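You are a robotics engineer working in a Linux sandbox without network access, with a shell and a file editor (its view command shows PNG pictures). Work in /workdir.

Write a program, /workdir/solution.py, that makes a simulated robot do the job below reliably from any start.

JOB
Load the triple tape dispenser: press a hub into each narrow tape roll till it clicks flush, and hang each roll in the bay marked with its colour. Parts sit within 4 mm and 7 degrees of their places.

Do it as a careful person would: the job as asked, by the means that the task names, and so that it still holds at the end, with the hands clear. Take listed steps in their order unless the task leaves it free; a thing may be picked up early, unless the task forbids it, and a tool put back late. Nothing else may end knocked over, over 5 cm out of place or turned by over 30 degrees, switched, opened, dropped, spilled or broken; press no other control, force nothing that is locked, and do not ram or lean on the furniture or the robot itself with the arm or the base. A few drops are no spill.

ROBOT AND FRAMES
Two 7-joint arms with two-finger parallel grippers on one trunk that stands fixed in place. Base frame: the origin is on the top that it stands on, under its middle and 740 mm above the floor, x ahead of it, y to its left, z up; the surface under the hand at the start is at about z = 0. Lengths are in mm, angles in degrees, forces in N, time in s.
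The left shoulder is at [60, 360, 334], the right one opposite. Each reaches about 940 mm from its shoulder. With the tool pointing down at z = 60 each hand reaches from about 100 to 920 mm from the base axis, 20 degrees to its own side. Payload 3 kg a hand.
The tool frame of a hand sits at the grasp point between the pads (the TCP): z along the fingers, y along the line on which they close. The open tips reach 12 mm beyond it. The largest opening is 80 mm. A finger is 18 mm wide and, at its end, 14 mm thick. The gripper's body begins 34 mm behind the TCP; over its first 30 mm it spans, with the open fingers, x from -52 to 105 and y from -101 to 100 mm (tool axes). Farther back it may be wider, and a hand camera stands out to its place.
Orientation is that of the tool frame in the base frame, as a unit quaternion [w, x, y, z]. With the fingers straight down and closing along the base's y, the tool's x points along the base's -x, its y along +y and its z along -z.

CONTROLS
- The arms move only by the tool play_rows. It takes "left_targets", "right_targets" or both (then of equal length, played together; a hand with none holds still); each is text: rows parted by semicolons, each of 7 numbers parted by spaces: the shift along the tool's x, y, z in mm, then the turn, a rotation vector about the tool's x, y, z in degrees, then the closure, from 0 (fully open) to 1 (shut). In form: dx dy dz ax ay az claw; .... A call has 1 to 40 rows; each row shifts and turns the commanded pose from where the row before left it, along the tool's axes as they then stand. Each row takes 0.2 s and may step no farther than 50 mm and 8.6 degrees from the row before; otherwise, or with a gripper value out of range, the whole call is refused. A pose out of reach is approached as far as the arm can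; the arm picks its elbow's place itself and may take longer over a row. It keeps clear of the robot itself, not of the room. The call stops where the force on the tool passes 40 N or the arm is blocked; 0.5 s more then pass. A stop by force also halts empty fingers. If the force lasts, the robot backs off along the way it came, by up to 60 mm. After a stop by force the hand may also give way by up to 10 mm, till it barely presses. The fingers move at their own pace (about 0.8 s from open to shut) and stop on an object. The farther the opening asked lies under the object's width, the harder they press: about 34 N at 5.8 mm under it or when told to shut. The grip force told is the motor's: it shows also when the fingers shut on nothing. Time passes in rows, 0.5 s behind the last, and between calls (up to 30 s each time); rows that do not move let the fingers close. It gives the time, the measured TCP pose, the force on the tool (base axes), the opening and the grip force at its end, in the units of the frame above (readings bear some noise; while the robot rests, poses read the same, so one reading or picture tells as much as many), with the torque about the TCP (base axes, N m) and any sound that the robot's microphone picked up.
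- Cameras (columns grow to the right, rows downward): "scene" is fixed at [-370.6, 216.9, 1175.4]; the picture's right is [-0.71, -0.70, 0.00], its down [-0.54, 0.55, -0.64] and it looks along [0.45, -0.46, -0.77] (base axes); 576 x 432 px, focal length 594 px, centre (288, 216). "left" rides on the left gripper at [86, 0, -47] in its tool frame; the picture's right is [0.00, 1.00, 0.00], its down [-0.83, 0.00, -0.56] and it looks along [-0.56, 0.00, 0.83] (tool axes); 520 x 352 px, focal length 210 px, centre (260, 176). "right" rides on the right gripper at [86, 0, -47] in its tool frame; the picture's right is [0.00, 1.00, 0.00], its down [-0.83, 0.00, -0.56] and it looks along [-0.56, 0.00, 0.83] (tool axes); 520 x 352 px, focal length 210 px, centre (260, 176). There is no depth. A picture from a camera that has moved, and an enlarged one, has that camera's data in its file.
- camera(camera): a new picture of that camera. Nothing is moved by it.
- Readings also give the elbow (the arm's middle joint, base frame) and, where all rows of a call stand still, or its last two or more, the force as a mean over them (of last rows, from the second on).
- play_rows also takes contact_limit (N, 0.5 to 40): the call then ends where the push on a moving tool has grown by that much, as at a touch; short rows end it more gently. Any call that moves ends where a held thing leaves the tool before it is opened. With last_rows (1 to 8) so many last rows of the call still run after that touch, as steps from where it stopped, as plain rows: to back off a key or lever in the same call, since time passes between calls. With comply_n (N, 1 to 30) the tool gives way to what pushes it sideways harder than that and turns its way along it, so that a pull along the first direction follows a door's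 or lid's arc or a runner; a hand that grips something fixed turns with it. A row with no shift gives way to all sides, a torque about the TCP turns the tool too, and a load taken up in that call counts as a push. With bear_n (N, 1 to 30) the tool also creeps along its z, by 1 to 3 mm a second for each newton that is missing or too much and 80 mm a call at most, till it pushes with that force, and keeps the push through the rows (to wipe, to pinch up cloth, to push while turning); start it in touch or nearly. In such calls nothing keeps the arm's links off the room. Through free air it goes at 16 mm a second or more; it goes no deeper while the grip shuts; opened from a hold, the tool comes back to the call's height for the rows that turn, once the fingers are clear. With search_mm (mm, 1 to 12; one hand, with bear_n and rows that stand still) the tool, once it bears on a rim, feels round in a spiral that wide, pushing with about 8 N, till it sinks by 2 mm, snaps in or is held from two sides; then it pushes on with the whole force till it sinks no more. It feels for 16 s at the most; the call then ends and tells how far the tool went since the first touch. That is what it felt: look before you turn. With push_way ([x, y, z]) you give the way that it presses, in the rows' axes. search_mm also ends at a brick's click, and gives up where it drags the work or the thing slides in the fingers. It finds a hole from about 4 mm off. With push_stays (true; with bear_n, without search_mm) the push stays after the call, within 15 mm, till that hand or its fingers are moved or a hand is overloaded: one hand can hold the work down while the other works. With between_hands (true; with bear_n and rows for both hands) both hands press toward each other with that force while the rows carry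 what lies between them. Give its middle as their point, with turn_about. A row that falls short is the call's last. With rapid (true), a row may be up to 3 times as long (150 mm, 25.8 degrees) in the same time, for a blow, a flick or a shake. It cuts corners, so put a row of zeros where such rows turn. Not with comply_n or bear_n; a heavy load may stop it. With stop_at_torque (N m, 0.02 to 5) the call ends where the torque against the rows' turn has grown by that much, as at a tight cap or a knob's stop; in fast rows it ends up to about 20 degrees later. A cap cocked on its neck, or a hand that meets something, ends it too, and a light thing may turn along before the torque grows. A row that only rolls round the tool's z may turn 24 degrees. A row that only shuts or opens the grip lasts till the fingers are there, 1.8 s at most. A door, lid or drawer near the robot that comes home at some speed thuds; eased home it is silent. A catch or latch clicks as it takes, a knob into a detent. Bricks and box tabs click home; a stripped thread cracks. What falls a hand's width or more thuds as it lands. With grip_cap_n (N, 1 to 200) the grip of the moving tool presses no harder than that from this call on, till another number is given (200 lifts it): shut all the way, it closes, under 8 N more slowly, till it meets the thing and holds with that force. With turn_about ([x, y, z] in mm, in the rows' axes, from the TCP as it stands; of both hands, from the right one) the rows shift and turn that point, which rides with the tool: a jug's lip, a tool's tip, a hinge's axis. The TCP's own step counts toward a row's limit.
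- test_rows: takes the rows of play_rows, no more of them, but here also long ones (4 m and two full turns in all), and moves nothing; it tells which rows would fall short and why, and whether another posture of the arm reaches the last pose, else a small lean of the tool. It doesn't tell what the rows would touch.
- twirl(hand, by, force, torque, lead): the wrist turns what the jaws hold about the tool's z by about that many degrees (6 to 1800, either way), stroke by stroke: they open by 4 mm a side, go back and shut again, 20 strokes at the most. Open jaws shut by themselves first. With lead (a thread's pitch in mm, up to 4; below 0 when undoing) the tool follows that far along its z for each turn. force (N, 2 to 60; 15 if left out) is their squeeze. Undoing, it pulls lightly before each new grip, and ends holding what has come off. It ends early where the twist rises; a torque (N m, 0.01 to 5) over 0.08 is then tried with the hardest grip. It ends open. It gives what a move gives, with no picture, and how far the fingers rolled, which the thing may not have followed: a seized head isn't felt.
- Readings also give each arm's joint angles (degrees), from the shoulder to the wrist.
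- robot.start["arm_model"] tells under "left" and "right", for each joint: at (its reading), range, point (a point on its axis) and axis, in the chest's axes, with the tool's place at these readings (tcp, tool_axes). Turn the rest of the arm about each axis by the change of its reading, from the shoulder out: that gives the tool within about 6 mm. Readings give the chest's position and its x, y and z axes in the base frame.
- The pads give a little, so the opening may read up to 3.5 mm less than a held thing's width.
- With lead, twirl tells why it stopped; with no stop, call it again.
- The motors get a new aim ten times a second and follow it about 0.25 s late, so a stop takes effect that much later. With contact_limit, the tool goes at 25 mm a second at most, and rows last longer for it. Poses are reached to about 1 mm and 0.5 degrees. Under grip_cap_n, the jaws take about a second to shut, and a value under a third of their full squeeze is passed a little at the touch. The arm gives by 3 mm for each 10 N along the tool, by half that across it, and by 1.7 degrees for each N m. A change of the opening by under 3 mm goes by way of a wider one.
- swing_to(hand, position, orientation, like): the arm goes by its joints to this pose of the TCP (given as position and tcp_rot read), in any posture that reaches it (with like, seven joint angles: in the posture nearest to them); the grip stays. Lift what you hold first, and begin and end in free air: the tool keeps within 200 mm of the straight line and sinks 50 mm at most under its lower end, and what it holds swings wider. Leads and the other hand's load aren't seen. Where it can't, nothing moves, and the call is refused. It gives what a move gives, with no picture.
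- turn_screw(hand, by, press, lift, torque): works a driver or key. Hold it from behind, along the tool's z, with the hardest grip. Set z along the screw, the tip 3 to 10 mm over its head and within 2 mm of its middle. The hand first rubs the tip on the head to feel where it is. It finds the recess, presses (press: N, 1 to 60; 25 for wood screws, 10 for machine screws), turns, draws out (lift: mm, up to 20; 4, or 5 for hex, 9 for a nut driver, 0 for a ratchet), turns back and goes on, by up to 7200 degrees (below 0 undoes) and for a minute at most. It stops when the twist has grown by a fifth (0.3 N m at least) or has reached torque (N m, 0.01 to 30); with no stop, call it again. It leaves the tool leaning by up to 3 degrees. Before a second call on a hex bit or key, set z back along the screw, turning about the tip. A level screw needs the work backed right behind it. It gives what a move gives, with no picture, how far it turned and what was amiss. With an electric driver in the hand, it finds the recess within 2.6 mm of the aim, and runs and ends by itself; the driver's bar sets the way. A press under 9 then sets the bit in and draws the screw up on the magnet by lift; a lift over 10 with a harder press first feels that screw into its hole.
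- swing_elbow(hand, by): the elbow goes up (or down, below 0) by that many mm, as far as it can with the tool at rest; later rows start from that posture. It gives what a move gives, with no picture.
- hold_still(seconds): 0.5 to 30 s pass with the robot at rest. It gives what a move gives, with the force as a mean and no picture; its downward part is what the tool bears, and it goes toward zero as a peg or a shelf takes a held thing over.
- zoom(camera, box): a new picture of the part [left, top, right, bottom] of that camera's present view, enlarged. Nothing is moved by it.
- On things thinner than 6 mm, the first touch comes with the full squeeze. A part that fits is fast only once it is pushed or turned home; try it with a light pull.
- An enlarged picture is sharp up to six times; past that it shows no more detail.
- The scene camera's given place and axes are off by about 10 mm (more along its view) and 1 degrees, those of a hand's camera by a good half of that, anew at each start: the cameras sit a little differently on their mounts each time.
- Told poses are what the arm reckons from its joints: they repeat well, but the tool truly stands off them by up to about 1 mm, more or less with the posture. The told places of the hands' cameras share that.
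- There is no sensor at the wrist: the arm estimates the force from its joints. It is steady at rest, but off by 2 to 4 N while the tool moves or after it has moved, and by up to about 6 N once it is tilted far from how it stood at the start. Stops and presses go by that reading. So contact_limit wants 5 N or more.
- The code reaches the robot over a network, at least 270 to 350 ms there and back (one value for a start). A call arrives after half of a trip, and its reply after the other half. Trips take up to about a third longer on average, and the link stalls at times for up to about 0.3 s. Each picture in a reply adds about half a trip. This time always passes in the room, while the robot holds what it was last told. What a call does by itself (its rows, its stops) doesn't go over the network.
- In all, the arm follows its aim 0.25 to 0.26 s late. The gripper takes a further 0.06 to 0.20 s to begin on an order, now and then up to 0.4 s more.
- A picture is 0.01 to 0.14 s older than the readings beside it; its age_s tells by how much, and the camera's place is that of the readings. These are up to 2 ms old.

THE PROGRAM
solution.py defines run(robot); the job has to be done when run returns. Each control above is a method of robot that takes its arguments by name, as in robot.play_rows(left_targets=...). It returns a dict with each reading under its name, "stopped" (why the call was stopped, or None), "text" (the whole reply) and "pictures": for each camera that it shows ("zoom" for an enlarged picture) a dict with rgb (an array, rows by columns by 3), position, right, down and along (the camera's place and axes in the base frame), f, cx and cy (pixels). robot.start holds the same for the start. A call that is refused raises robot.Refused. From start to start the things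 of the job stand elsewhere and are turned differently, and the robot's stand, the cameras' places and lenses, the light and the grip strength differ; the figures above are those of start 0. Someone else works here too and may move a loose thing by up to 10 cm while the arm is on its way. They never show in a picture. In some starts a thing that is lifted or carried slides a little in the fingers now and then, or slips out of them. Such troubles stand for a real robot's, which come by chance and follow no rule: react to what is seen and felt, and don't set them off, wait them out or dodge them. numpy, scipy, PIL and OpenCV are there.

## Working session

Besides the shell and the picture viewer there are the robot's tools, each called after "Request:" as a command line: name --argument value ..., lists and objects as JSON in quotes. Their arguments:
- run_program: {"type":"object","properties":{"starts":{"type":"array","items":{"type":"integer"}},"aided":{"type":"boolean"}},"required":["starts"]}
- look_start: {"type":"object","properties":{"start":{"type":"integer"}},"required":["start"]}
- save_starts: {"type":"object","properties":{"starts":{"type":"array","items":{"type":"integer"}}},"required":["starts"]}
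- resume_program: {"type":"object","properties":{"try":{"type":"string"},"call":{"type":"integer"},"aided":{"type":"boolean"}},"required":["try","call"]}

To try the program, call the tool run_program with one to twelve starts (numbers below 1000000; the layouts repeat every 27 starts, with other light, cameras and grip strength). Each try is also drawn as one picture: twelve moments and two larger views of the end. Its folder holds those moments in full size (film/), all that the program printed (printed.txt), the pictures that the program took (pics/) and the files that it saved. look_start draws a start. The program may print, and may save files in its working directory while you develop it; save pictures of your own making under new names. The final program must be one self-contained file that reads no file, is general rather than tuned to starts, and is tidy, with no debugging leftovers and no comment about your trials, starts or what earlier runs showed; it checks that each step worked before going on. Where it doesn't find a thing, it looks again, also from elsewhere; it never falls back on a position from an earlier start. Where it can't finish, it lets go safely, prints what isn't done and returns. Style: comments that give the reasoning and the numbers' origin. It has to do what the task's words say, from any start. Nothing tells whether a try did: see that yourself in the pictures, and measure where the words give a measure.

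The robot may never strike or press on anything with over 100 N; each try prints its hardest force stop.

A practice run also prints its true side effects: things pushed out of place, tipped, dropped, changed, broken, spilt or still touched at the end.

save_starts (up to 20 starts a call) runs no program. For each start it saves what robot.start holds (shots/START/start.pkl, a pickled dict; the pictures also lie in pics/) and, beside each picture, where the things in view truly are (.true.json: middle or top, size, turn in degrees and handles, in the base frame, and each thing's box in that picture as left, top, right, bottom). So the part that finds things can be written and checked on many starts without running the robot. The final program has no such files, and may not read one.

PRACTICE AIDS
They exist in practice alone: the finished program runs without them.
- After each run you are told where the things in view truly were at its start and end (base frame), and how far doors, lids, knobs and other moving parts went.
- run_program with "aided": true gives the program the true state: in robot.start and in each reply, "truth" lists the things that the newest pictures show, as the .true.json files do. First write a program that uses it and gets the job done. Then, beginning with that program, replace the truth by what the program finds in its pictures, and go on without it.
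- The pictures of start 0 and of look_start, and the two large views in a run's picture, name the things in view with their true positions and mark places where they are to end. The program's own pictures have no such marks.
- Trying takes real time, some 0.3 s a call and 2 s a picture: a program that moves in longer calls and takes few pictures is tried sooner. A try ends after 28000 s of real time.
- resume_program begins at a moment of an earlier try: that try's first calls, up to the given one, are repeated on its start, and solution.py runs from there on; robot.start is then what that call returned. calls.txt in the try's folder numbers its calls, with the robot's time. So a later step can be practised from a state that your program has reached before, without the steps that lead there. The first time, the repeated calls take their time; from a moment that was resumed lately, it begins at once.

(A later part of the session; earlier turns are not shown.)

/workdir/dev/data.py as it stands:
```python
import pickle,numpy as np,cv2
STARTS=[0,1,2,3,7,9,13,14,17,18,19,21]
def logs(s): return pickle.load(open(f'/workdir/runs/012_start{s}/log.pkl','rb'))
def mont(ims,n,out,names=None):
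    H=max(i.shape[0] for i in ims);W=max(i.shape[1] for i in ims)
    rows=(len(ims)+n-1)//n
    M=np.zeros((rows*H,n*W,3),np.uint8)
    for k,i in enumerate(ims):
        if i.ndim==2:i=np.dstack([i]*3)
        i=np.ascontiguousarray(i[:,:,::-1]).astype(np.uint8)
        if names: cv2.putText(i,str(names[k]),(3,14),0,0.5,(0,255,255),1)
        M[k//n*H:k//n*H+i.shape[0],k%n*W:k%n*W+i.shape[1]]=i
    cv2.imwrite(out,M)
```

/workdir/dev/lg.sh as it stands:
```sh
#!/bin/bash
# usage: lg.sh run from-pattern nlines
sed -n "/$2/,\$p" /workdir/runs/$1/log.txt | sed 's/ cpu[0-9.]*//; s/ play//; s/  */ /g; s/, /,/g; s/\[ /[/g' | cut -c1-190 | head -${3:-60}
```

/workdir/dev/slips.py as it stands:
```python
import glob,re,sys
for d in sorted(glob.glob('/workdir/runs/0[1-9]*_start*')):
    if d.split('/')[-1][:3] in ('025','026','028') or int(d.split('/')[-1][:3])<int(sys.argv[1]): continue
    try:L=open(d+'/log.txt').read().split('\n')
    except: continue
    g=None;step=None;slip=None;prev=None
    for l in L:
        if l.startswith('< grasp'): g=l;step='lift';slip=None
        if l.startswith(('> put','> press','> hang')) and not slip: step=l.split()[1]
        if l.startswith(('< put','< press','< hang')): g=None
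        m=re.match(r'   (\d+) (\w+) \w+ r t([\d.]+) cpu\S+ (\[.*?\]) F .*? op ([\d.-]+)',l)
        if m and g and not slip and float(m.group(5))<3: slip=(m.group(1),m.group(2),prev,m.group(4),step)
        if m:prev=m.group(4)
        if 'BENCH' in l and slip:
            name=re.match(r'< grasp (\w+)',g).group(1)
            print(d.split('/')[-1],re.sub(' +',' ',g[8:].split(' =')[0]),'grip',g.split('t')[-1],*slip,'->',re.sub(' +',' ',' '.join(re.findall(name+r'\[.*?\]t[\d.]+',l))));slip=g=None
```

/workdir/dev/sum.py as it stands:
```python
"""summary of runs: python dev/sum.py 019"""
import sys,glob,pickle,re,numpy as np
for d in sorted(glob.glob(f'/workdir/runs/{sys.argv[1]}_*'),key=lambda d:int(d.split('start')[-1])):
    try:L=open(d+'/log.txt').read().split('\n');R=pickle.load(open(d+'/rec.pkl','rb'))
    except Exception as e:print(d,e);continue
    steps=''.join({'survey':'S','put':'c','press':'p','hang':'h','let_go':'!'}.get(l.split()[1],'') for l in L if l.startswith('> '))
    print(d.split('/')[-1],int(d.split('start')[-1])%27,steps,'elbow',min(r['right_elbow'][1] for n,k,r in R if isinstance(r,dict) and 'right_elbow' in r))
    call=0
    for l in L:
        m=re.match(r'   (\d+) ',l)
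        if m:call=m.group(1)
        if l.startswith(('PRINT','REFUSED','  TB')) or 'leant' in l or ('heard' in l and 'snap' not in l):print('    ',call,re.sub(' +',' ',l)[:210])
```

Request:
run_program --starts '[312,315,318,320,321,322,114,223,226,227,228,161]'

```text
start 312: the program ran to its end; ended at 600 s after 255 calls; force stops 0; side effects: none; picture: runs/033_start312/film.png
truly, at the start (base frame, mm): triple tape dispenser middle [359.0, -373.0, 46.0], turned -99.0 degrees; narrow red tape roll middle [355.0, -672.0, 24.0], turned 6.0 degrees; narrow green tape roll middle [145.0, -720.0, 23.0], turned -91.0 degrees; narrow yellow tape roll middle [205.0, -560.0, 24.0], turned -39.0 degrees; tape hub middle [213.0, -99.0, 24.0], turned 91.0 degrees; tape hub middle [308.0, -152.0, 24.0], turned 91.0 degrees; tape hub middle [214.0, -207.0, 24.0], turned 91.0 degrees; steel roller middle [300.0, 13.0, 23.0], turned 90.0 degrees; steel roller middle [300.0, 75.0, 23.0], turned 90.0 degrees; roller board middle [300.0, 75.0, 7.0], turned -90.0 degrees; rubber roller middle [300.0, 137.0, 23.0], turned 90.0 degrees; tape roll board middle [270.0, -645.0, 6.0], turned -107.0 degrees; thumb nut middle [450.0, 245.0, 8.0], turned 90.0 degrees
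truly, at the end (base frame, mm): triple tape dispenser middle [359.0, -373.0, 46.0], turned -99.0 degrees; narrow red tape roll middle [400.0, -330.0, 70.0], turned -9.0 degrees; narrow green tape roll middle [393.0, -378.0, 70.0], turned -9.0 degrees; narrow yellow tape roll middle [386.0, -429.0, 70.0], turned -9.0 degrees; tape hub middle [400.0, -330.0, 70.0], turned -9.0 degrees; tape hub middle [393.0, -378.0, 70.0], turned 171.0 degrees; tape hub middle [386.0, -429.0, 70.0], turned -9.0 degrees; tape loading leaflet middle [587.0, -372.0, 133.0], turned -90.0 degrees; hub board middle [261.0, -153.0, 6.0], turned -89.0 degrees; steel roller middle [300.0, 13.0, 23.0], turned 90.0 degrees
Setback: the right hand did not get there (stopped in row 1 (right hand): the held thing left the tool; the commanded pose is now the measured one)

start 315: the program ran to its end; ended at 661 s after 273 calls; force stops 0; side effects: none; picture: runs/033_start315/film.png
truly, at the start (base frame, mm): triple tape dispenser middle [208.0, 34.0, 46.0], turned 94.0 degrees; narrow red tape roll middle [384.0, -231.0, 24.0], turned 84.0 degrees; narrow green tape roll middle [350.0, -405.0, 22.0], turned 5.0 degrees; narrow yellow tape roll middle [205.0, -195.0, 23.0], turned 47.0 degrees; tape hub middle [201.0, 313.0, 24.0], turned 98.0 degrees; tape hub middle [419.0, 70.0, 21.0], turned 70.0 degrees; tape hub middle [216.0, 206.0, 24.0], turned 98.0 degrees; tape loading leaflet middle [615.0, 28.0, 133.0], turned -90.0 degrees; steel roller middle [300.0, 413.0, 23.0], turned 90.0 degrees
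truly, at the end (base frame, mm): triple tape dispenser middle [208.0, 34.0, 46.0], turned 94.0 degrees; narrow red tape roll middle [175.0, -17.0, 70.0], turned 4.0 degrees; narrow green tape roll middle [173.0, 31.0, 70.0], turned -176.0 degrees; narrow yellow tape roll middle [170.0, 83.0, 70.0], turned -176.0 degrees; tape hub middle [170.0, 83.0, 70.0], turned -176.0 degrees; tape hub middle [175.0, -17.0, 70.0], turned 4.0 degrees; tape hub middle [173.0, 31.0, 70.0], turned 4.0 degrees; tape loading leaflet middle [615.0, 28.0, 133.0], turned -90.0 degrees; hub board middle [255.0, 266.0, 6.0], turned -82.0 degrees; steel roller middle [300.0, 413.0, 23.0], turned 90.0 degrees
Setback: the red roll has slipped out of the hand
Setback: the right hand did not get there (stopped in row 9 (right hand): the held thing left the tool; the commanded pose is now the measured one)

start 318: the program ran to its end; ended at 710 s after 323 calls; force stops 0; side effects: none; picture: runs/033_start318/film.png
truly, at the start (base frame, mm): triple tape dispenser middle [312.0, -431.0, 46.0], turned 88.0 degrees; narrow red tape roll middle [331.0, -795.0, 24.0], turned -17.0 degrees; narrow green tape roll middle [149.0, -759.0, 24.0], turned -13.0 degrees; tape hub middle [145.0, -130.0, 21.0], turned -109.0 degrees; tape hub middle [368.0, -228.0, 24.0], turned 77.0 degrees; tape hub middle [264.0, -259.0, 24.0], turned 77.0 degrees; tape loading leaflet middle [556.0, -488.0, 133.0], turned -90.0 degrees; tape roll board middle [252.0, -687.0, 6.0], turned -105.0 degrees; hub board middle [322.0, -217.0, 6.0], turned -103.0 degrees; steel roller middle [250.0, -37.0, 23.0], turned 90.0 degrees; steel roller middle [250.0, 25.0, 23.0], turned 90.0 degrees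; roller board middle [250.0, 25.0, 7.0], turned -90.0 degrees; rubber roller middle [250.0, 87.0, 23.0], turned 90.0 degrees; roller track leaflet middle [564.0, 330.0, 133.0], turned -90.0 degrees
truly, at the end (base frame, mm): triple tape dispenser middle [312.0, -431.0, 46.0], turned 88.0 degrees; narrow red tape roll middle [276.0, -479.0, 70.0], turned -2.0 degrees; narrow green tape roll middle [278.0, -428.0, 70.0], turned 178.0 degrees; narrow yellow tape roll middle [279.0, -378.0, 70.0], turned -2.0 degrees; tape hub middle [278.0, -428.0, 70.0], turned 178.0 degrees; tape hub middle [276.0, -479.0, 70.0], turned -2.0 degrees; tape hub middle [279.0, -378.0, 70.0], turned 178.0 degrees; tape loading leaflet middle [556.0, -488.0, 133.0], turned -90.0 degrees; hub board middle [322.0, -217.0, 6.0], turned -103.0 degrees; steel roller middle [250.0, -37.0, 23.0], turned 90.0 degrees
Setback: the yellow roll has moved
Setback: the yellow roll does not go into its bay
Setback: the right hand did not get there (stopped in row 1 (right hand): the held thing left the tool; the commanded pose is now the measured one)
Setback: the red roll has slipped out of the hand

start 320: the program ran to its end; ended at 626 s after 268 calls; force stops 0; side effects: none; picture: runs/033_start320/film.png
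truly, at the start (base frame, mm): triple tape dispenser middle [296.0, -351.0, 46.0], turned -91.0 degrees; narrow red tape roll middle [347.0, -647.0, 24.0], turned -101.0 degrees; narrow green tape roll middle [158.0, -725.0, 22.0], turned 71.0 degrees; narrow yellow tape roll middle [122.0, -529.0, 23.0], turned 105.0 degrees; tape hub middle [218.0, -74.0, 24.0], turned 91.0 degrees; tape hub middle [313.0, -126.0, 24.0], turned 91.0 degrees; tape hub middle [220.0, -182.0, 24.0], turned 91.0 degrees; tape loading leaflet middle [546.0, -262.0, 133.0], turned -85.0 degrees; tape roll board middle [245.0, -587.0, 6.0], turned -93.0 degrees; steel roller middle [300.0, 13.0, 23.0], turned 90.0 degrees; hub board middle [266.0, -127.0, 6.0], turned -89.0 degrees; steel roller middle [300.0, 75.0, 23.0], turned 90.0 degrees; roller board middle [300.0, 75.0, 7.0], turned -90.0 degrees; rubber roller middle [300.0, 137.0, 23.0], turned 90.0 degrees
truly, at the end (base frame, mm): triple tape dispenser middle [297.0, -354.0, 46.0], turned -93.0 degrees; narrow red tape roll middle [334.0, -308.0, 70.0], turned -2.0 degrees; narrow green tape roll middle [333.0, -355.0, 70.0], turned 177.0 degrees; narrow yellow tape roll middle [330.0, -405.0, 70.0], turned 177.0 degrees; tape hub middle [334.0, -308.0, 70.0], turned 178.0 degrees; tape hub middle [333.0, -355.0, 70.0], turned -3.0 degrees; tape hub middle [330.0, -405.0, 70.0], turned 177.0 degrees; tape loading leaflet middle [546.0, -262.0, 133.0], turned -85.0 degrees; hub board middle [266.0, -127.0, 6.0], turned -89.0 degrees; steel roller middle [300.0, 13.0, 23.0], turned 90.0 degrees; tape roll board middle [245.0, -587.0, 6.0], turned -93.0 degrees
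Setback: the green roll has slipped out of the hand
Setback: the red roll has slipped out of the hand

start 321: the program ran to its end; ended at 611 s after 261 calls; force stops 0; side effects: none; picture: runs/033_start321/film.png
truly, at the start (base frame, mm): triple tape dispenser middle [291.0, -322.0, 46.0], turned -99.0 degrees; narrow red tape roll middle [361.0, -585.0, 24.0], turned 60.0 degrees; tape hub middle [245.0, -52.0, 24.0], turned 85.0 degrees; tape hub middle [335.0, -114.0, 24.0], turned 85.0 degrees; tape hub middle [237.0, -160.0, 24.0], turned 85.0 degrees; tape loading leaflet middle [543.0, -265.0, 133.0], turned -86.0 degrees; tape roll board middle [270.0, -605.0, 6.0], turned -82.0 degrees; hub board middle [288.0, -110.0, 6.0], turned -95.0 degrees
truly, at the end (base frame, mm): triple tape dispenser middle [291.0, -322.0, 46.0], turned -99.0 degrees; narrow red tape roll middle [332.0, -279.0, 70.0], turned 171.0 degrees; narrow green tape roll middle [325.0, -326.0, 70.0], turned 171.0 degrees; narrow yellow tape roll middle [317.0, -376.0, 70.0], turned -9.0 degrees; tape hub middle [325.0, -326.0, 70.0], turned -9.0 degrees; tape hub middle [332.0, -279.0, 70.0], turned 171.0 degrees; tape hub middle [317.0, -376.0, 70.0], turned 171.0 degrees; tape loading leaflet middle [543.0, -265.0, 133.0], turned -86.0 degrees; hub board middle [288.0, -110.0, 6.0], turned -95.0 degrees
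Setback: the right hand did not get there (stopped in row 5 (right hand): the held thing left the tool; the commanded pose is now the measured one)
Setback: the right hand did not get there (stopped in row 1 (right hand): the held thing left the tool; the commanded pose is now the measured one)

start 322: the program ran to its end; ended at 558 s after 237 calls; force stops 0; side effects: none; picture: runs/033_start322/film.png
truly, at the start (base frame, mm): triple tape dispenser middle [318.0, 32.0, 46.0], turned -87.0 degrees; narrow red tape roll middle [403.0, -305.0, 24.0], turned -32.0 degrees; narrow green tape roll middle [220.0, -288.0, 24.0], turned -29.0 degrees; narrow yellow tape roll middle [298.0, -147.0, 24.0], turned 173.0 degrees; tape hub middle [249.0, 292.0, 24.0], turned 85.0 degrees; tape hub middle [338.0, 229.0, 24.0], turned 85.0 degrees; tape hub middle [239.0, 184.0, 24.0], turned 85.0 degrees; tape loading leaflet middle [615.0, 24.0, 133.0], turned -91.0 degrees; steel roller middle [300.0, 413.0, 23.0], turned 90.0 degrees; steel roller middle [300.0, 475.0, 23.0], turned 90.0 degrees; thumb nut middle [450.0, 645.0, 8.0], turned 90.0 degrees; roller board middle [300.0, 475.0, 7.0], turned -90.0 degrees; rubber roller middle [300.0, 537.0, 23.0], turned 90.0 degrees; tape roll board middle [335.0, -232.0, 6.0], turned -107.0 degrees; hub board middle [291.0, 234.0, 6.0], turned -95.0 degrees
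truly, at the end (base frame, mm): triple tape dispenser middle [318.0, 32.0, 46.0], turned -87.0 degrees; narrow red tape roll middle [350.0, 82.0, 70.0], turned 3.0 degrees; narrow green tape roll middle [353.0, 33.0, 70.0], turned 4.0 degrees; narrow yellow tape roll middle [355.0, -16.0, 70.0], turned 2.0 degrees; tape hub middle [355.0, -16.0, 70.0], turned -178.0 degrees; tape hub middle [350.0, 82.0, 70.0], turned -177.0 degrees; tape hub middle [353.0, 33.0, 70.0], turned 4.0 degrees; hub board middle [291.0, 234.0, 6.0], turned -95.0 degrees; tape loading leaflet middle [615.0, 24.0, 133.0], turned -91.0 degrees; steel roller middle [300.0, 413.0, 23.0], turned 90.0 degrees
Setback: the right hand did not get there (stopped in row 8 (right hand): the held thing left the tool; the commanded pose is now the measured one)

start 114: the program ran to its end; ended at 594 s after 261 calls; force stops 0; side effects: none; picture: runs/033_start114/film.png
truly, at the start (base frame, mm): triple tape dispenser middle [309.0, 30.0, 46.0], turned -81.0 degrees; narrow red tape roll middle [408.0, -264.0, 24.0], turned -69.0 degrees; narrow green tape roll middle [279.0, -375.0, 24.0], turned 122.0 degrees; narrow yellow tape roll middle [205.0, -224.0, 24.0], turned -143.0 degrees; tape hub middle [251.0, 328.0, 24.0], turned 86.0 degrees; tape hub middle [341.0, 267.0, 24.0], turned 86.0 degrees; tape hub middle [243.0, 220.0, 24.0], turned 86.0 degrees; tape loading leaflet middle [591.0, 57.0, 133.0], turned -85.0 degrees; hub board middle [294.0, 271.0, 6.0], turned -94.0 degrees; steel roller middle [300.0, 413.0, 23.0], turned 90.0 degrees; steel roller middle [300.0, 475.0, 23.0], turned 90.0 degrees; tape roll board middle [291.0, -259.0, 6.0], turned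 -63.0 degrees
truly, at the end (base frame, mm): triple tape dispenser middle [309.0, 30.0, 46.0], turned -81.0 degrees; narrow red tape roll middle [336.0, 85.0, 70.0], turned -171.0 degrees; narrow green tape roll middle [344.0, 37.0, 70.0], turned -171.0 degrees; narrow yellow tape roll middle [350.0, -14.0, 70.0], turned 9.0 degrees; tape hub middle [336.0, 85.0, 70.0], turned -171.0 degrees; tape hub middle [350.0, -14.0, 70.0], turned -171.0 degrees; tape hub middle [344.0, 37.0, 70.0], turned -171.0 degrees; tape loading leaflet middle [591.0, 57.0, 133.0], turned -85.0 degrees; hub board middle [294.0, 271.0, 6.0], turned -94.0 degrees; steel roller middle [300.0, 413.0, 23.0], turned 90.0 degrees
Setback: the right hand did not get there (stopped in row 6 (right hand): the held thing left the tool; the commanded pose is now the measured one)
Setback: the right hand did not get there (stopped in row 8 (right hand): the held thing left the tool; the commanded pose is now the measured one)

start 223: the program ran to its end; ended at 587 s after 269 calls; force stops 0; side effects: none; picture: runs/033_start223/film.png
truly, at the start (base frame, mm): triple tape dispenser middle [282.0, -351.0, 46.0], turned -90.0 degrees; narrow red tape roll middle [331.0, -535.0, 24.0], turned -104.0 degrees; narrow green tape roll middle [169.0, -732.0, 21.0], turned -91.0 degrees; narrow yellow tape roll middle [124.0, -535.0, 21.0], turned 56.0 degrees; tape hub middle [267.0, -95.0, 24.0], turned 90.0 degrees; tape hub middle [461.0, -258.0, 21.0], turned 179.0 degrees; tape hub middle [267.0, -203.0, 24.0], turned 90.0 degrees; steel roller middle [300.0, 13.0, 23.0], turned 90.0 degrees; steel roller middle [300.0, 75.0, 23.0], turned 90.0 degrees; roller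 board middle [300.0, 75.0, 7.0], turned -90.0 degrees; hub board middle [314.0, -149.0, 6.0], turned -90.0 degrees; rubber roller middle [300.0, 137.0, 23.0], turned 90.0 degrees; thumb nut middle [450.0, 245.0, 8.0], turned 90.0 degrees
truly, at the end (base frame, mm): triple tape dispenser middle [282.0, -351.0, 46.0], turned -90.0 degrees; narrow red tape roll middle [317.0, -300.0, 70.0], turned 0.0 degrees; narrow green tape roll middle [317.0, -350.0, 70.0], turned 0.0 degrees; narrow yellow tape roll middle [317.0, -400.0, 70.0], turned -179.0 degrees; tape hub middle [317.0, -350.0, 70.0], turned 0.0 degrees; tape hub middle [317.0, -300.0, 70.0], turned -180.0 degrees; tape hub middle [317.0, -400.0, 70.0], turned -179.0 degrees; hub board middle [314.0, -149.0, 6.0], turned -90.0 degrees; tape loading leaflet middle [615.0, -397.0, 133.0], turned -91.0 degrees; steel roller middle [300.0, 13.0, 23.0], turned 90.0 degrees; tape roll board middle [264.0, -598.0, 6.0], turned -89.0 degrees
Setback: the right hand did not get there (stopped in row 2 (right hand): the held thing left the tool; the commanded pose is now the measured one)

start 226: the program ran to its end; ended at 548 s after 244 calls; force stops 0; side effects: none; picture: runs/033_start226/film.png
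truly, at the start (base frame, mm): triple tape dispenser middle [296.0, -265.0, 46.0], turned -83.0 degrees; narrow red tape roll middle [432.0, -529.0, 24.0], turned -13.0 degrees; narrow green tape roll middle [229.0, -691.0, 20.0], turned 123.0 degrees; narrow yellow tape roll middle [187.0, -517.0, 19.0], turned 13.0 degrees; tape hub middle [336.0, 24.0, 24.0], turned 93.0 degrees; tape hub middle [434.0, -24.0, 24.0], turned 93.0 degrees; tape hub middle [343.0, -84.0, 24.0], turned 93.0 degrees; tape loading leaflet middle [618.0, -264.0, 133.0], turned -89.0 degrees; hub board middle [387.0, -27.0, 6.0], turned -87.0 degrees; steel roller middle [300.0, 113.0, 23.0], turned 90.0 degrees
truly, at the end (base frame, mm): triple tape dispenser middle [296.0, -265.0, 46.0], turned -83.0 degrees; narrow red tape roll middle [325.0, -212.0, 70.0], turned -174.0 degrees; narrow green tape roll middle [331.0, -261.0, 70.0], turned -174.0 degrees; narrow yellow tape roll middle [337.0, -310.0, 70.0], turned -174.0 degrees; tape hub middle [331.0, -261.0, 70.0], turned 6.0 degrees; tape hub middle [325.0, -212.0, 70.0], turned -174.0 degrees; tape hub middle [337.0, -310.0, 70.0], turned -174.0 degrees; hub board middle [387.0, -27.0, 6.0], turned -87.0 degrees; tape loading leaflet middle [618.0, -264.0, 133.0], turned -89.0 degrees; steel roller middle [300.0, 113.0, 23.0], turned 90.0 degrees
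Setback: the right hand did not get there (stopped in row 9 (right hand): the held thing left the tool; the commanded pose is now the measured one)
Setback: the red roll has moved

start 227: the program ran to its end; ended at 835 s after 366 calls; force stops 0; side effects: none; picture: runs/033_start227/film.png
truly, at the start (base frame, mm): triple tape dispenser middle [308.0, -314.0, 46.0], turned -89.0 degrees; narrow red tape roll middle [397.0, -668.0, 24.0], turned -17.0 degrees; narrow green tape roll middle [174.0, -741.0, 20.0], turned 135.0 degrees; narrow yellow tape roll middle [140.0, -549.0, 19.0], turned -38.0 degrees; tape hub middle [267.0, -35.0, 24.0], turned 95.0 degrees; tape hub middle [365.0, -82.0, 24.0], turned 95.0 degrees; tape hub middle [276.0, -143.0, 24.0], turned 95.0 degrees; tape loading leaflet middle [557.0, -261.0, 133.0], turned -94.0 degrees; hub board middle [318.0, -85.0, 6.0], turned -85.0 degrees; tape roll board middle [299.0, -603.0, 6.0], turned -89.0 degrees
truly, at the end (base frame, mm): triple tape dispenser middle [308.0, -314.0, 46.0], turned -89.0 degrees; narrow red tape roll middle [343.0, -265.0, 70.0], turned -179.0 degrees; narrow green tape roll middle [343.0, -312.0, 70.0], turned 1.0 degrees; narrow yellow tape roll middle [343.0, -363.0, 70.0], turned 0.0 degrees; tape hub middle [343.0, -363.0, 70.0], turned 0.0 degrees; tape hub middle [343.0, -265.0, 70.0], turned -179.0 degrees; tape hub middle [343.0, -312.0, 70.0], turned -179.0 degrees; tape loading leaflet middle [557.0, -261.0, 133.0], turned -94.0 degrees; hub board middle [318.0, -85.0, 6.0], turned -85.0 degrees; steel roller middle [250.0, 63.0, 23.0], turned 90.0 degrees
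Setback: the right hand did not get there (stopped in row 1 (right hand): the held thing left the tool; the commanded pose is now the measured one)
Setback: the yellow roll has moved
Setback: the yellow roll has moved
Setback: the right hand did not get there (stopped in row 31 (right hand): the held thing left the tool; the commanded pose is now the measured one)
Setback: the right hand did not get there (stopped in row 1 (right hand): the held thing left the tool; the commanded pose is now the measured one)
Setback: the right hand did not get there (stopped in row 8 (right hand): the held thing left the tool; the commanded pose is now the measured one)

start 228: the program ran to its end; ended at 560 s after 253 calls; force stops 0; side effects: none; picture: runs/033_start228/film.png
truly, at the start (base frame, mm): triple tape dispenser middle [278.0, -64.0, 46.0], turned 93.0 degrees; narrow red tape roll middle [443.0, -455.0, 24.0], turned 108.0 degrees; narrow green tape roll middle [240.0, -510.0, 20.0], turned -101.0 degrees; narrow yellow tape roll middle [283.0, -293.0, 24.0], turned -169.0 degrees; tape hub middle [189.0, 223.0, 24.0], turned 81.0 degrees; tape hub middle [273.0, 154.0, 24.0], turned 81.0 degrees; tape hub middle [171.0, 117.0, 24.0], turned 81.0 degrees; tape loading leaflet middle [591.0, -38.0, 133.0], turned -90.0 degrees; tape roll board middle [345.0, -362.0, 6.0], turned -89.0 degrees; hub board middle [227.0, 162.0, 6.0], turned -99.0 degrees
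truly, at the end (base frame, mm): triple tape dispenser middle [278.0, -64.0, 46.0], turned 93.0 degrees; narrow red tape roll middle [246.0, -116.0, 70.0], turned -177.0 degrees; narrow green tape roll middle [243.0, -66.0, 70.0], turned 3.0 degrees; narrow yellow tape roll middle [240.0, -16.0, 70.0], turned 3.0 degrees; tape hub middle [246.0, -116.0, 70.0], turned 3.0 degrees; tape hub middle [240.0, -16.0, 70.0], turned -177.0 degrees; tape hub middle [243.0, -66.0, 70.0], turned 3.0 degrees; tape loading leaflet middle [591.0, -38.0, 133.0], turned -90.0 degrees; hub board middle [227.0, 162.0, 6.0], turned -99.0 degrees; steel roller middle [300.0, 313.0, 23.0], turned 90.0 degrees
Setback: the right hand did not get there (stopped in row 8 (right hand): the held thing left the tool; the commanded pose is now the measured one)
Setback: the right hand did not get there (stopped in row 1 (right hand): the held thing left the tool; the commanded pose is now the measured one)

start 161: the program ran to its end; ended at 588 s after 253 calls; force stops 0; side effects: none; picture: runs/033_start161/film.png
truly, at the start (base frame, mm): triple tape dispenser middle [323.0, 33.0, 46.0], turned -90.0 degrees; narrow red tape roll middle [348.0, -341.0, 24.0], turned -13.0 degrees; narrow green tape roll middle [219.0, -303.0, 24.0], turned -4.0 degrees; narrow yellow tape roll middle [251.0, -147.0, 24.0], turned 173.0 degrees; tape hub middle [339.0, 297.0, 24.0], turned 88.0 degrees; tape hub middle [430.0, 239.0, 24.0], turned 88.0 degrees; tape hub middle [334.0, 189.0, 24.0], turned 88.0 degrees; tape loading leaflet middle [604.0, 41.0, 133.0], turned -88.0 degrees; hub board middle [383.0, 241.0, 6.0], turned -92.0 degrees; steel roller middle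 [300.0, 413.0, 23.0], turned 90.0 degrees; steel roller middle [300.0, 475.0, 23.0], turned 90.0 degrees; tape roll board middle [329.0, -252.0, 6.0], turned -99.0 degrees; roller board middle [300.0, 475.0, 7.0], turned -90.0 degrees; rubber roller middle [300.0, 537.0, 23.0], turned 90.0 degrees
truly, at the end (base frame, mm): triple tape dispenser middle [323.0, 33.0, 46.0], turned -90.0 degrees; narrow red tape roll middle [358.0, 83.0, 70.0], turned 180.0 degrees; narrow green tape roll middle [358.0, 32.0, 70.0], turned 0.0 degrees; narrow yellow tape roll middle [357.0, -16.0, 70.0], turned 0.0 degrees; tape hub middle [357.0, -16.0, 70.0], turned 0.0 degrees; tape hub middle [358.0, 83.0, 70.0], turned 180.0 degrees; tape hub middle [358.0, 32.0, 70.0], turned 180.0 degrees; hub board middle [383.0, 241.0, 6.0], turned -93.0 degrees; tape loading leaflet middle [604.0, 41.0, 133.0], turned -88.0 degrees; steel roller middle [300.0, 413.0, 23.0], turned 90.0 degrees
Setback: the right hand did not get there (stopped in row 10 (right hand): the held thing left the tool; the commanded pose is now the measured one)
Setback: the right hand did not get there (stopped in row 1 (right hand): the held thing left the tool; the commanded pose is now the measured one)
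```

```bash
cd /workdir && cp -r src src_v8 && python dev/sum.py 033 | cut -c1-150 | grep -v "did not get there"; python dev/slips.py 33 | cut -c1-200; dev/lg.sh 033_start318 '^> hang' 45 | cut -c1-170
```

```text
033_start114 6 Sccpppchch!Shch!SchS elbow -466.1
     211  211 go play r t484.1 cpu0.0 [446.3, -169.5, 261.7] F [1, 0, -4] op 0.0 q [31, -21, -4, 158, -37, 27, -22] ['heard: thud', 'stopped in row 8 
033_start161 26 Scc!Sccpppchchc!SchS elbow -417.2
033_start223 7 Sc!ScccpppchchchS elbow -533.0
033_start226 10 Scccppp!Spch!hchchS elbow -549.0
     107  107 go play r t264.4 cpu0.2 [422.9, -253.8, 171.6] F [-1, 0, 2] op 0.0 q [6, -3, 9, 146, 2, 57, 2] ['heard: thud', 'stopped in row 9 (right 
     151 PRINT Setback: the red roll has moved
033_start227 11 Sc!Scc!!pp!Spccpc!Schchch!SchS elbow -588.0
     89 PRINT Setback: the yellow roll has moved
     95 PRINT Setback: the yellow roll has moved
033_start228 12 Sccpppc!Schc!SchchS elbow -448.0
033_start312 15 Scccp!SpppchchchS elbow -584.1
033_start315 18 Sc!Scccpppchchch!SchS elbow -418.0
     41 PRINT Setback: the red roll has slipped out of the hand
     224  224 go play r t544.8 cpu0.0 [437.9, -201.2, 262.2] F [-1, -1, 0] op 0.0 q [22, -21, 7, 155, -33, 42, -1] ['heard: thud', 'stopped in row 9 (
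033_start318 21 Scccpppch!h!Sh!Schchch!S elbow -610.1
     138 PRINT Setback: the yellow roll has moved
     168 PRINT Setback: the yellow roll does not go into its bay
     313 PRINT Setback: the red roll has slipped out of the hand
033_start320 23 Sccc!Scpppch!SchchS elbow -534.0
     63 PRINT Setback: the green roll has slipped out of the hand
     182 PRINT Setback: the red roll has slipped out of the hand
033_start321 24 Sc!Scpppchc!SchchS elbow -572.0
033_start322 25 Sccpppchch!SchchS elbow -410.0
     158  158 go play r t382.9 cpu0.0 [482.2, -203.1, 261.6] F [0, 1, 3] op 0.0 q [23, -12, 4, 145, -33, 47, 12] ['heard: thud', 'stopped in row 8 (ri
033_start114 green[ 381.4 -232.3 66. ]t90.0 grip 90.0 151 go [381.2, -232.0, 117.5] [381.9, -231.4, 165.9] lift -> green[ 387.1 -233.1 66. ]t90.0
033_start114 yellow[ 381.9 -232.3 66. ]t90.0 grip 89.8 211 go [382.2, -233.4, 167.1] [446.3, -169.5, 261.7] lift -> yellow[ 532.7 -217.8 21. ]t0.0
033_start161 red[ 348.5 -341.3 24. ]t0.0 grip 0.1 46 go [388.1, -318.3, 78.0] [389.6, -266.3, 78.0] put -> red[ 359.1 -328.4 24. ]t0.0
033_start161 yellow[ 281.3 -171.4 24. ]t0.0 grip 44.8 205 go [289.3, -164.6, 90.8] [289.3, -164.7, 90.5] put -> yellow[ 288.1 -167.3 24. ]t0.0
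033_start223 red[ 331.6 -535.2 24. ]t0.0 grip 0.4 38 go [331.9, -581.2, 77.9] [331.9, -581.5, 79.0] put -> red[ 333.7 -537.2 24. ]t0.0
033_start226 hub[342.6 -83.5 24. ]t0.0 grip 20.0 107 go [346.6, -80.1, 91.9] [422.9, -253.8, 171.6] lift -> hub[ 373. -120.8 33. ]t0.0
033_start227 red[ 397.1 -667.9 24. ]t0.0 grip 0.2 43 go [426.9, -633.0, 27.6] [426.6, -632.1, 77.9] lift -> red[ 398.9 -668.1 24. ]t0.0
033_start227 hub[266.4 -35.3 24. ]t0.0 grip 0.3 131 go [266.8, -36.0, 91.4] [392.6, -542.7, 184.8] lift -> hub[ 275.9 -143. 24. ]t0.0 hub[ 396.5 -537.7 37.4]t23.7
033_start227 red[ 359.7 -603.3 24. ]t0.0 grip 45.0 215 go [359.6, -603.3, 45.9] [367.6, -609.6, 91.4] lift -> red[ 363.6 -605.9 24. ]t0.0
033_start227 yellow[ 331.4 -573. 66. ]t90.0 grip 90.0 319 go [331.5, -573.3, 166.8] [379.5, -546.5, 261.9] lift -> yellow[ 319.5 -552.2 33. ]t0.0
033_start228 yellow[ 284. -291.7 24. ]t0.0 grip 44.6 115 go [294.7, -290.0, 91.3] [303.3, -291.2, 160.3] put -> yellow[ 292.2 -291.2 33.7]t9.3
033_start228 green[ 284.5 -433.3 24. ]t0.0 grip 45.1 169 go [284.7, -433.9, 45.1] [294.3, -435.3, 90.3] lift -> green[ 286.4 -433. 24. ]t0.0
033_start312 hub[212.3 -98.5 24. ]t0.0 grip 10.3 76 go [212.0, -99.6, 42.4] [212.3, -96.9, 92.5] lift -> hub[ 214. -206.8 24. ]t0.0 hub[212.1 -96.5 24. ]t0.0 hub[ 307.2 -151.2 24. ]t0.0
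033_start315 red[ 383.4 -231.3 24. ]t0.0 grip 0.3 40 go [398.4, -274.8, 78.1] [410.5, -308.5, 78.6] put -> red[ 386. -254.5 24. ]t0.0
033_start315 red[ 420.7 -282.4 66. ]t90.0 grip 89.8 224 go [420.3, -282.2, 166.2] [437.9, -201.2, 262.2] lift -> red[ 545.4 -297.5 21. ]t0.0
033_start318 yellow[ 193.2 -612.6 66. ]t90.0 grip 89.9 194 go [206.7, -624.1, 114.8] [210.7, -628.2, 164.4] lift -> yellow[ 267.6 -560.6 32.5]t20.5
033_start318 red[ 336.2 -723.6 66. ]t90.0 grip 90.0 308 feel [296.2, -478.0, 230.5] [298.2, -480.1, 137.0] lift -> red[ 277.3 -478. 69.9]t89.8
033_start320 green[ 157.7 -724.6 22.8]t10.9 grip 0.1 62 go [111.5, -734.2, 74.0] [164.3, -696.6, 78.7] put -> green[ 178.1 -663.1 24. ]t0.0
033_start320 red[ 331.3 -615.5 66. ]t90.0 grip 89.7 177 feel [340.8, -303.3, 229.4] [342.1, -302.9, 135.2] lift -> red[ 334.1 -307.6 70.4]t89.9
033_start321 green[ 170.5 -738.4 21.6]t9.7 grip 0.3 51 go [125.2, -728.1, 22.2] [123.5, -730.1, 72.4] lift -> green[ 169.7 -736.7 21.2]t9.1
033_start321 green[ 220. -685.6 24. ]t0.0 grip 44.9 178 go [220.1, -685.7, 44.7] [225.5, -694.8, 90.7] lift -> green[ 219.7 -687.3 24. ]t0.0
033_start322 green[ 419.8 -275.3 66. ]t90.0 grip 89.7 158 go [420.5, -276.2, 167.3] [482.2, -203.1, 261.6] lift -> green[ 554.6 -374.7 21. ]t0.0
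> hang yellow[187. -630.1 67.8]t89.9 P[0. 0. 51.3]t90.0
> grasp yellow[187. -630.1 67.8]t89.9 P[0. 0. 51.3]t90.0
 134 jaws r t325.3 [139.8,-678.6,74.4] F [3,0,-3] op 49.9 q [-74,20,-15,140,35,70,-158] 
 135 go r t329.4 [206.5,-649.3,251.4] F [1,0,-1] op 49.9 q [-87,-31,26,157,10,61,-26] 
 136 camera
 fit find 1 outline [P[193.4 -630.7 43.4]t73.8,0.28]
 137 go r t332.1 [206.2,-648.8,342.1] F [0,1,-1] op 49.9 q [-87,-38,22,149,9,76,-28] 
 138 camera
> search yellow[187. -630.1 67.8]t89.9 [V,V]
 fit search 2 outline [P[192.6 -617. 65. ]t89.9,0.95]
 fit search 2 outline [P[192.5 -617. 66. ]t90.0,0.93]
 fit search 2 outline [P[192.6 -617. 64.4]t89.9,0.94]
 fit search 2 outline [P[192.5 -617. 66. ]t90.0,0.93]
 fit search 2 outline [P[212.5 -689.7 25.5]t61.4,0.17]
 fit search 2 outline [P[192.6 -617. 64.3]t89.9,0.95]
 fit search 2 outline [P[192.5 -617. 66. ]t90.0,0.92]
< search yellow[187. -630.1 67.8]t89.9 = P[192.5 -617. 66. ]t90.0 grip None
PRINT Setback: the yellow roll has moved
> let_go
 139 g hold r t335.8 [206.3,-648.9,341.8] F [1,2,-1] op 49.9 q [-87,-38,22,149,9,76,-28] 
 140 jaws r t337.0 [206.3,-648.9,341.8] F [1,2,-1] op 58.0 q [-87,-38,22,149,9,76,-28] 
< let_go = None grip None
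> hang yellow[192.5 -617. 66. ]t90.0 P[0. 0. 51.3]t90.0
> grasp yellow[192.5 -617. 66. ]t90.0 P[0. 0. 51.3]t90.0
 141 jaws r t338.2 [206.3,-648.9,341.7] F [1,2,-1] op 49.9 q [-87,-38,22,149,9,76,-28] 
 142 go r t339.8 [212.6,-634.3,250.1] F [1,0,-1] op 49.9 q [-86,-34,27,159,12,61,-29] 
 143 camera
 fit find 1 outline [P[191.6 -618.8 66.8]t87.6,1.00]
 fit find 1 outline [P[192.8 -617.6 66. ]t90.0,0.91]
 144 go r t341.9 [208.1,-630.6,194.5] F [1,0,-1] op 49.9 q [-86,-27,29,164,12,50,-27] 
 145 travel swin r t343.9 [208.2,-630.6,194.4] F [1,0,-1] op 49.9 q [-59,-24,-1,164,-5,49,-15] 
 146 go r t345.0 [206.1,-629.1,165.5] F [2,0,-2] op 49.9 q [-59,-19,-1,166,-6,43,-14] 
 147 camera
 fit grasp 2 outline [P[191.6 -618.6 67.4]t87.8,1.00]
 fit grasp 2 outline [P[192.8 -617.4 66. ]t90.0,0.88]
 fit grasp 1 outline [P[192.3 -617.1 67.7]t89.7,0.85]
 148 feel r t348.9 [199.7,-623.5,117.6] F [1,0,-1] op 49.9 q [-60,-11,-2,168,-7,32,-14] 
 149 jaws r t350.8 [199.7,-623.5,117.3] F [1,-1,-1] op 23.9 q [-60,-11,-2,168,-7,32,-14] 
< grasp yellow[192.8 -617.4 66. ]t90.0 = None grip P[0.1 -0.1 52.1]t89.9
 150 go r t352.9 [201.4,-625.5,167.3] F [2,0,-3] op 23.9 q [-55,-14,-16,160,17,55,-38] 
 151 go r t356.5 [414.7,-379.6,249.1] F [2,0,-2] op 23.9 q [-25,-6,12,138,20,83,-15] 
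 152 camera
 153 go r t359.0 [308.1,-382.1,224.7] F [2,1,-2] op 23.9 q [-25,-26,21,158,6,76,-10] 
 154 camera
> check_grip V
```

```bash
cd /workdir && dev/lg.sh 033_start318 '^   151 ' 42 | cut -c1-220; dev/lg.sh 033_start320 '^   172 ' 22 | cut -c1-220
```

```text
 151 go r t356.5 [414.7,-379.6,249.1] F [2,0,-2] op 23.9 q [-25,-6,12,138,20,83,-15] 
 152 camera
 153 go r t359.0 [308.1,-382.1,224.7] F [2,1,-2] op 23.9 q [-25,-26,21,158,6,76,-10] 
 154 camera
> check_grip V
 fit check_grip 1 outline [P[282.9 -380.8 181. ]t89.7,0.93]
< check_grip = None grip P[-0.8 -0. 51.2]t89.4
 155 feel r t362.5 [307.6,-382.3,186.5] F [2,0,2] op 23.9 q [-25,-21,22,161,6,68,-8] ["stopped in row 10 (right hand): the force on the tool changed by as much as was asked; the commanded po
 156 go r t363.9 [306.8,-382.0,224.4] F [0,0,-3] op 23.9 q [-24,-27,20,159,6,76,-9] 
 157 go r t365.8 [389.6,-384.4,261.2] F [0,1,-2] op 23.9 q [-25,-18,9,147,23,78,-20] 
 158 camera
 159 go r t368.1 [298.5,-381.8,227.6] F [0,0,-1] op 23.9 q [-23,-37,20,166,10,71,-12] 
 160 camera
> check_grip V
 fit check_grip 1 outline [P[281.2 -380.7 180.4]t89.6,0.92]
< check_grip = None grip P[-0.8 -0.2 51.1]t89.0
 161 feel r t371.5 [299.9,-382.3,189.5] F [1,0,1] op 23.9 q [-24,-31,21,168,10,62,-11] ["stopped in row 10 (right hand): the force on the tool changed by as much as was asked; the commanded 
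 162 go r t373.0 [298.5,-382.1,227.8] F [1,1,-3] op 23.9 q [-23,-37,19,166,10,71,-12] 
 163 go r t374.9 [414.4,-386.5,249.5] F [2,-1,-1] op 23.9 q [-26,-6,11,138,20,83,-14] 
 164 camera
 165 go r t377.4 [306.5,-382.7,223.7] F [0,0,-1] op 23.9 q [-24,-27,20,159,7,76,-9] 
 166 camera
> check_grip V
 fit check_grip 1 outline [P[281.9 -380.7 179.1]t89.5,0.85]
 fit check_grip 1 outline [P[281.9 -380.4 179.1]t89.3,0.87]
 fit check_grip 1 outline [P[281.9 -380.4 179. ]t89.3,0.95]
< check_grip = None grip P[-0.6 0.2 50.8]t89.5
 167 feel r t380.9 [306.6,-381.7,186.0] F [1,0,2] op 23.9 q [-24,-21,21,161,6,69,-8] ["stopped in row 10 (right hand): the force on the tool changed by as much as was asked; the commanded po
 168 go r t382.3 [306.3,-382.5,224.3] F [1,-1,-4] op 23.9 q [-23,-26,19,159,6,76,-8] 
PRINT Setback: the yellow roll does not go into its bay
> let_go
 169 g hold r t384.1 [306.3,-382.5,224.3] F [1,0,-3] op 23.9 q [-23,-26,19,159,6,76,-8] 
 170 go r t388.3 [203.5,-628.3,167.0] F [0,0,-2] op 23.9 q [-52,-18,-9,164,-9,48,-10] 
 171 feel r t391.8 [202.5,-625.4,117.1] F [2,0,-1] op 23.9 q [-52,-8,-10,165,-9,37,-11] ["stopped in row 12 (right hand): the force on the tool changed by as much as was asked; the commanded
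 172 jaws r t393.2 [201.9,-624.3,117.2] F [2,-1,-1] op 30.7 q [-52,-9,-10,165,-9,37,-11] 
 173 go r t394.9 [210.4,-633.1,165.8] F [1,1,-2] op 30.7 q [-51,-16,-9,162,-8,48,-11] 
< let_go = None grip None
> survey [] -20
 174 go r t397.7 [260.9,-451.3,320.3] F [2,-2,-1] op 30.7 q [-34,-40,8,154,3,95,-5] 
 175 jaws r t399.3 [261.0,-451.6,320.2] F [1,1,-2] op 79.4 q [-34,-39,8,154,3,95,-5] 
 176 camera
 177 go r t403.8 [309.8,-716.9,320.1] F [1,0,0] op 79.4 q [-48,0,-7,117,0,92,0] 
 172 camera
 173 go r t423.0 [302.0,-358.3,256.4] F [-1,-1,-3] op 23.8 q [-40,-51,29,167,36,81,-34] 
 174 travel swin r t425.0 [302.0,-358.3,256.1] F [-1,-1,-3] op 23.8 q [-12,-46,1,169,18,71,-16] 
 175 go r t426.6 [340.8,-303.3,229.4] F [0,-3,-3] op 23.8 q [-7,-35,19,165,14,60,0] 
 176 camera
> check_grip V
 fit check_grip 1 outline [P[330.6 -302.4 181.4]t89.6,0.93]
< check_grip = None grip P[1.1 0.6 49.2]t89.5
 177 feel r t432.7 [342.1,-302.9,135.2] F [-1,1,1] op 0.0 q [-9,-17,23,169,14,38,2] ["stopped in row 22 (right hand): the force on the tool changed by as much as was asked; the commanded pos
 178 go r t434.9 [340.1,-303.1,228.2] F [1,0,0] op 0.0 q [-6,-35,19,165,14,59,1] 
 179 go r t436.8 [305.4,-372.6,263.4] F [-1,-1,-2] op 0.0 q [-13,-39,-4,164,18,76,-18] 
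 180 camera
 181 go r t439.3 [348.9,-307.0,226.6] F [0,-1,0] op 0.0 q [-7,-29,17,160,11,63,3] 
 182 camera
> check_grip V
PRINT Setback: the red roll has slipped out of the hand
> let_go
 183 g hold r t441.8 [348.8,-307.3,226.5] F [0,0,0] op 0.0 q [-7,-29,17,161,11,63,3] 
 184 jaws r t443.2 [348.8,-307.3,226.5] F [0,0,0] op 7.9 q [-7,-29,17,161,11,63,3] 
 185 go r t444.7 [352.0,-307.3,276.3] F [1,-1,-1] op 7.9 q [-7,-33,16,156,10,72,3] 
< let_go = None grip None
> survey [] 30
```

```bash
cd /workdir && cat dev/rp.py; python dev/rp.py 033_start318 152 154 158 160
```

```text
"""helpers to look at a recorded run"""
import sys,pickle,re;sys.path.insert(0,'/workdir/dev')
from core import *
from data import mont
np.set_printoptions(precision=1,suppress=True,linewidth=200)
def load(run):
    R=pickle.load(open(f'/workdir/runs/{run}/rec.pkl','rb'));L=open(f'/workdir/runs/{run}/log.txt').read()
    m=re.findall(r'CAL \[(.*?)\] \[(.*?)\]',L);cal=(np.array(eval(m[-1][0])),np.array(m[-1][1].split(),float)) if m else (np.zeros(6),np.zeros(3))
    t=re.findall(r'TOOL \[(.*?)\]',L)
    if t:t=np.array(eval(t[-1]));cal=(*cal,Pose(t[:3],rot(t[3:])))
    else:cal=(*cal,Pose([86,0,-47],[[0.0, -0.827, -0.5622], [1.0, 0.0, 0.0], [0.0, -0.5622, 0.827]]).inverse())
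    def view(i,raw=False):
        r=[r for n,k,r in R[:i+1] if isinstance(r,dict) and 'right_position' in r][-1];w,x,y,z=r['right_tcp_rot']
        v=View(R[i][2]['pictures']['right'],Pose(r['right_position'],Rotation.from_quat([x,y,z,w]).as_matrix()),r['right_opening']);raw or v.correct(*cal);v.raw=R[i][2]['pictures']['right']['rgb'];v.truth=R[i][2].get('truth');return v
    return R,view
def draw(v,pose,outline,k=2,w=110):
    c=v.pixel(pose.p);M=np.array([[k,0,w*k-k*c[0]],[0,k,w*k-k*c[1]]]);im=cv2.warpAffine(v.raw,M,(int(2*w*k),int(2*w*k)),flags=cv2.INTER_CUBIC)
    im=np.clip((im/255)**0.7*300,0,255).astype(np.uint8)
    pts,pix,n,f=find_edges(v,pose,outline,2.5)
    for u in v.pixel(pose(pts)):cv2.circle(im,tuple(np.round(M@[*u,1]).astype(int)),1,(255,255,0),-1)
    for u in pix[f]:cv2.circle(im,tuple(np.round(M@[*u,1]).astype(int)),1,(0,255,255),-1)
    return im
if __name__=='__main__':
    R,view=load(sys.argv[1]);I=list(map(int,sys.argv[2:]));mont([np.clip((view(i).raw/255)**.75*290,0,255) for i in I],min(len(I),2 if len(I)<5 else 3),'/tmp/a.png',I)
```

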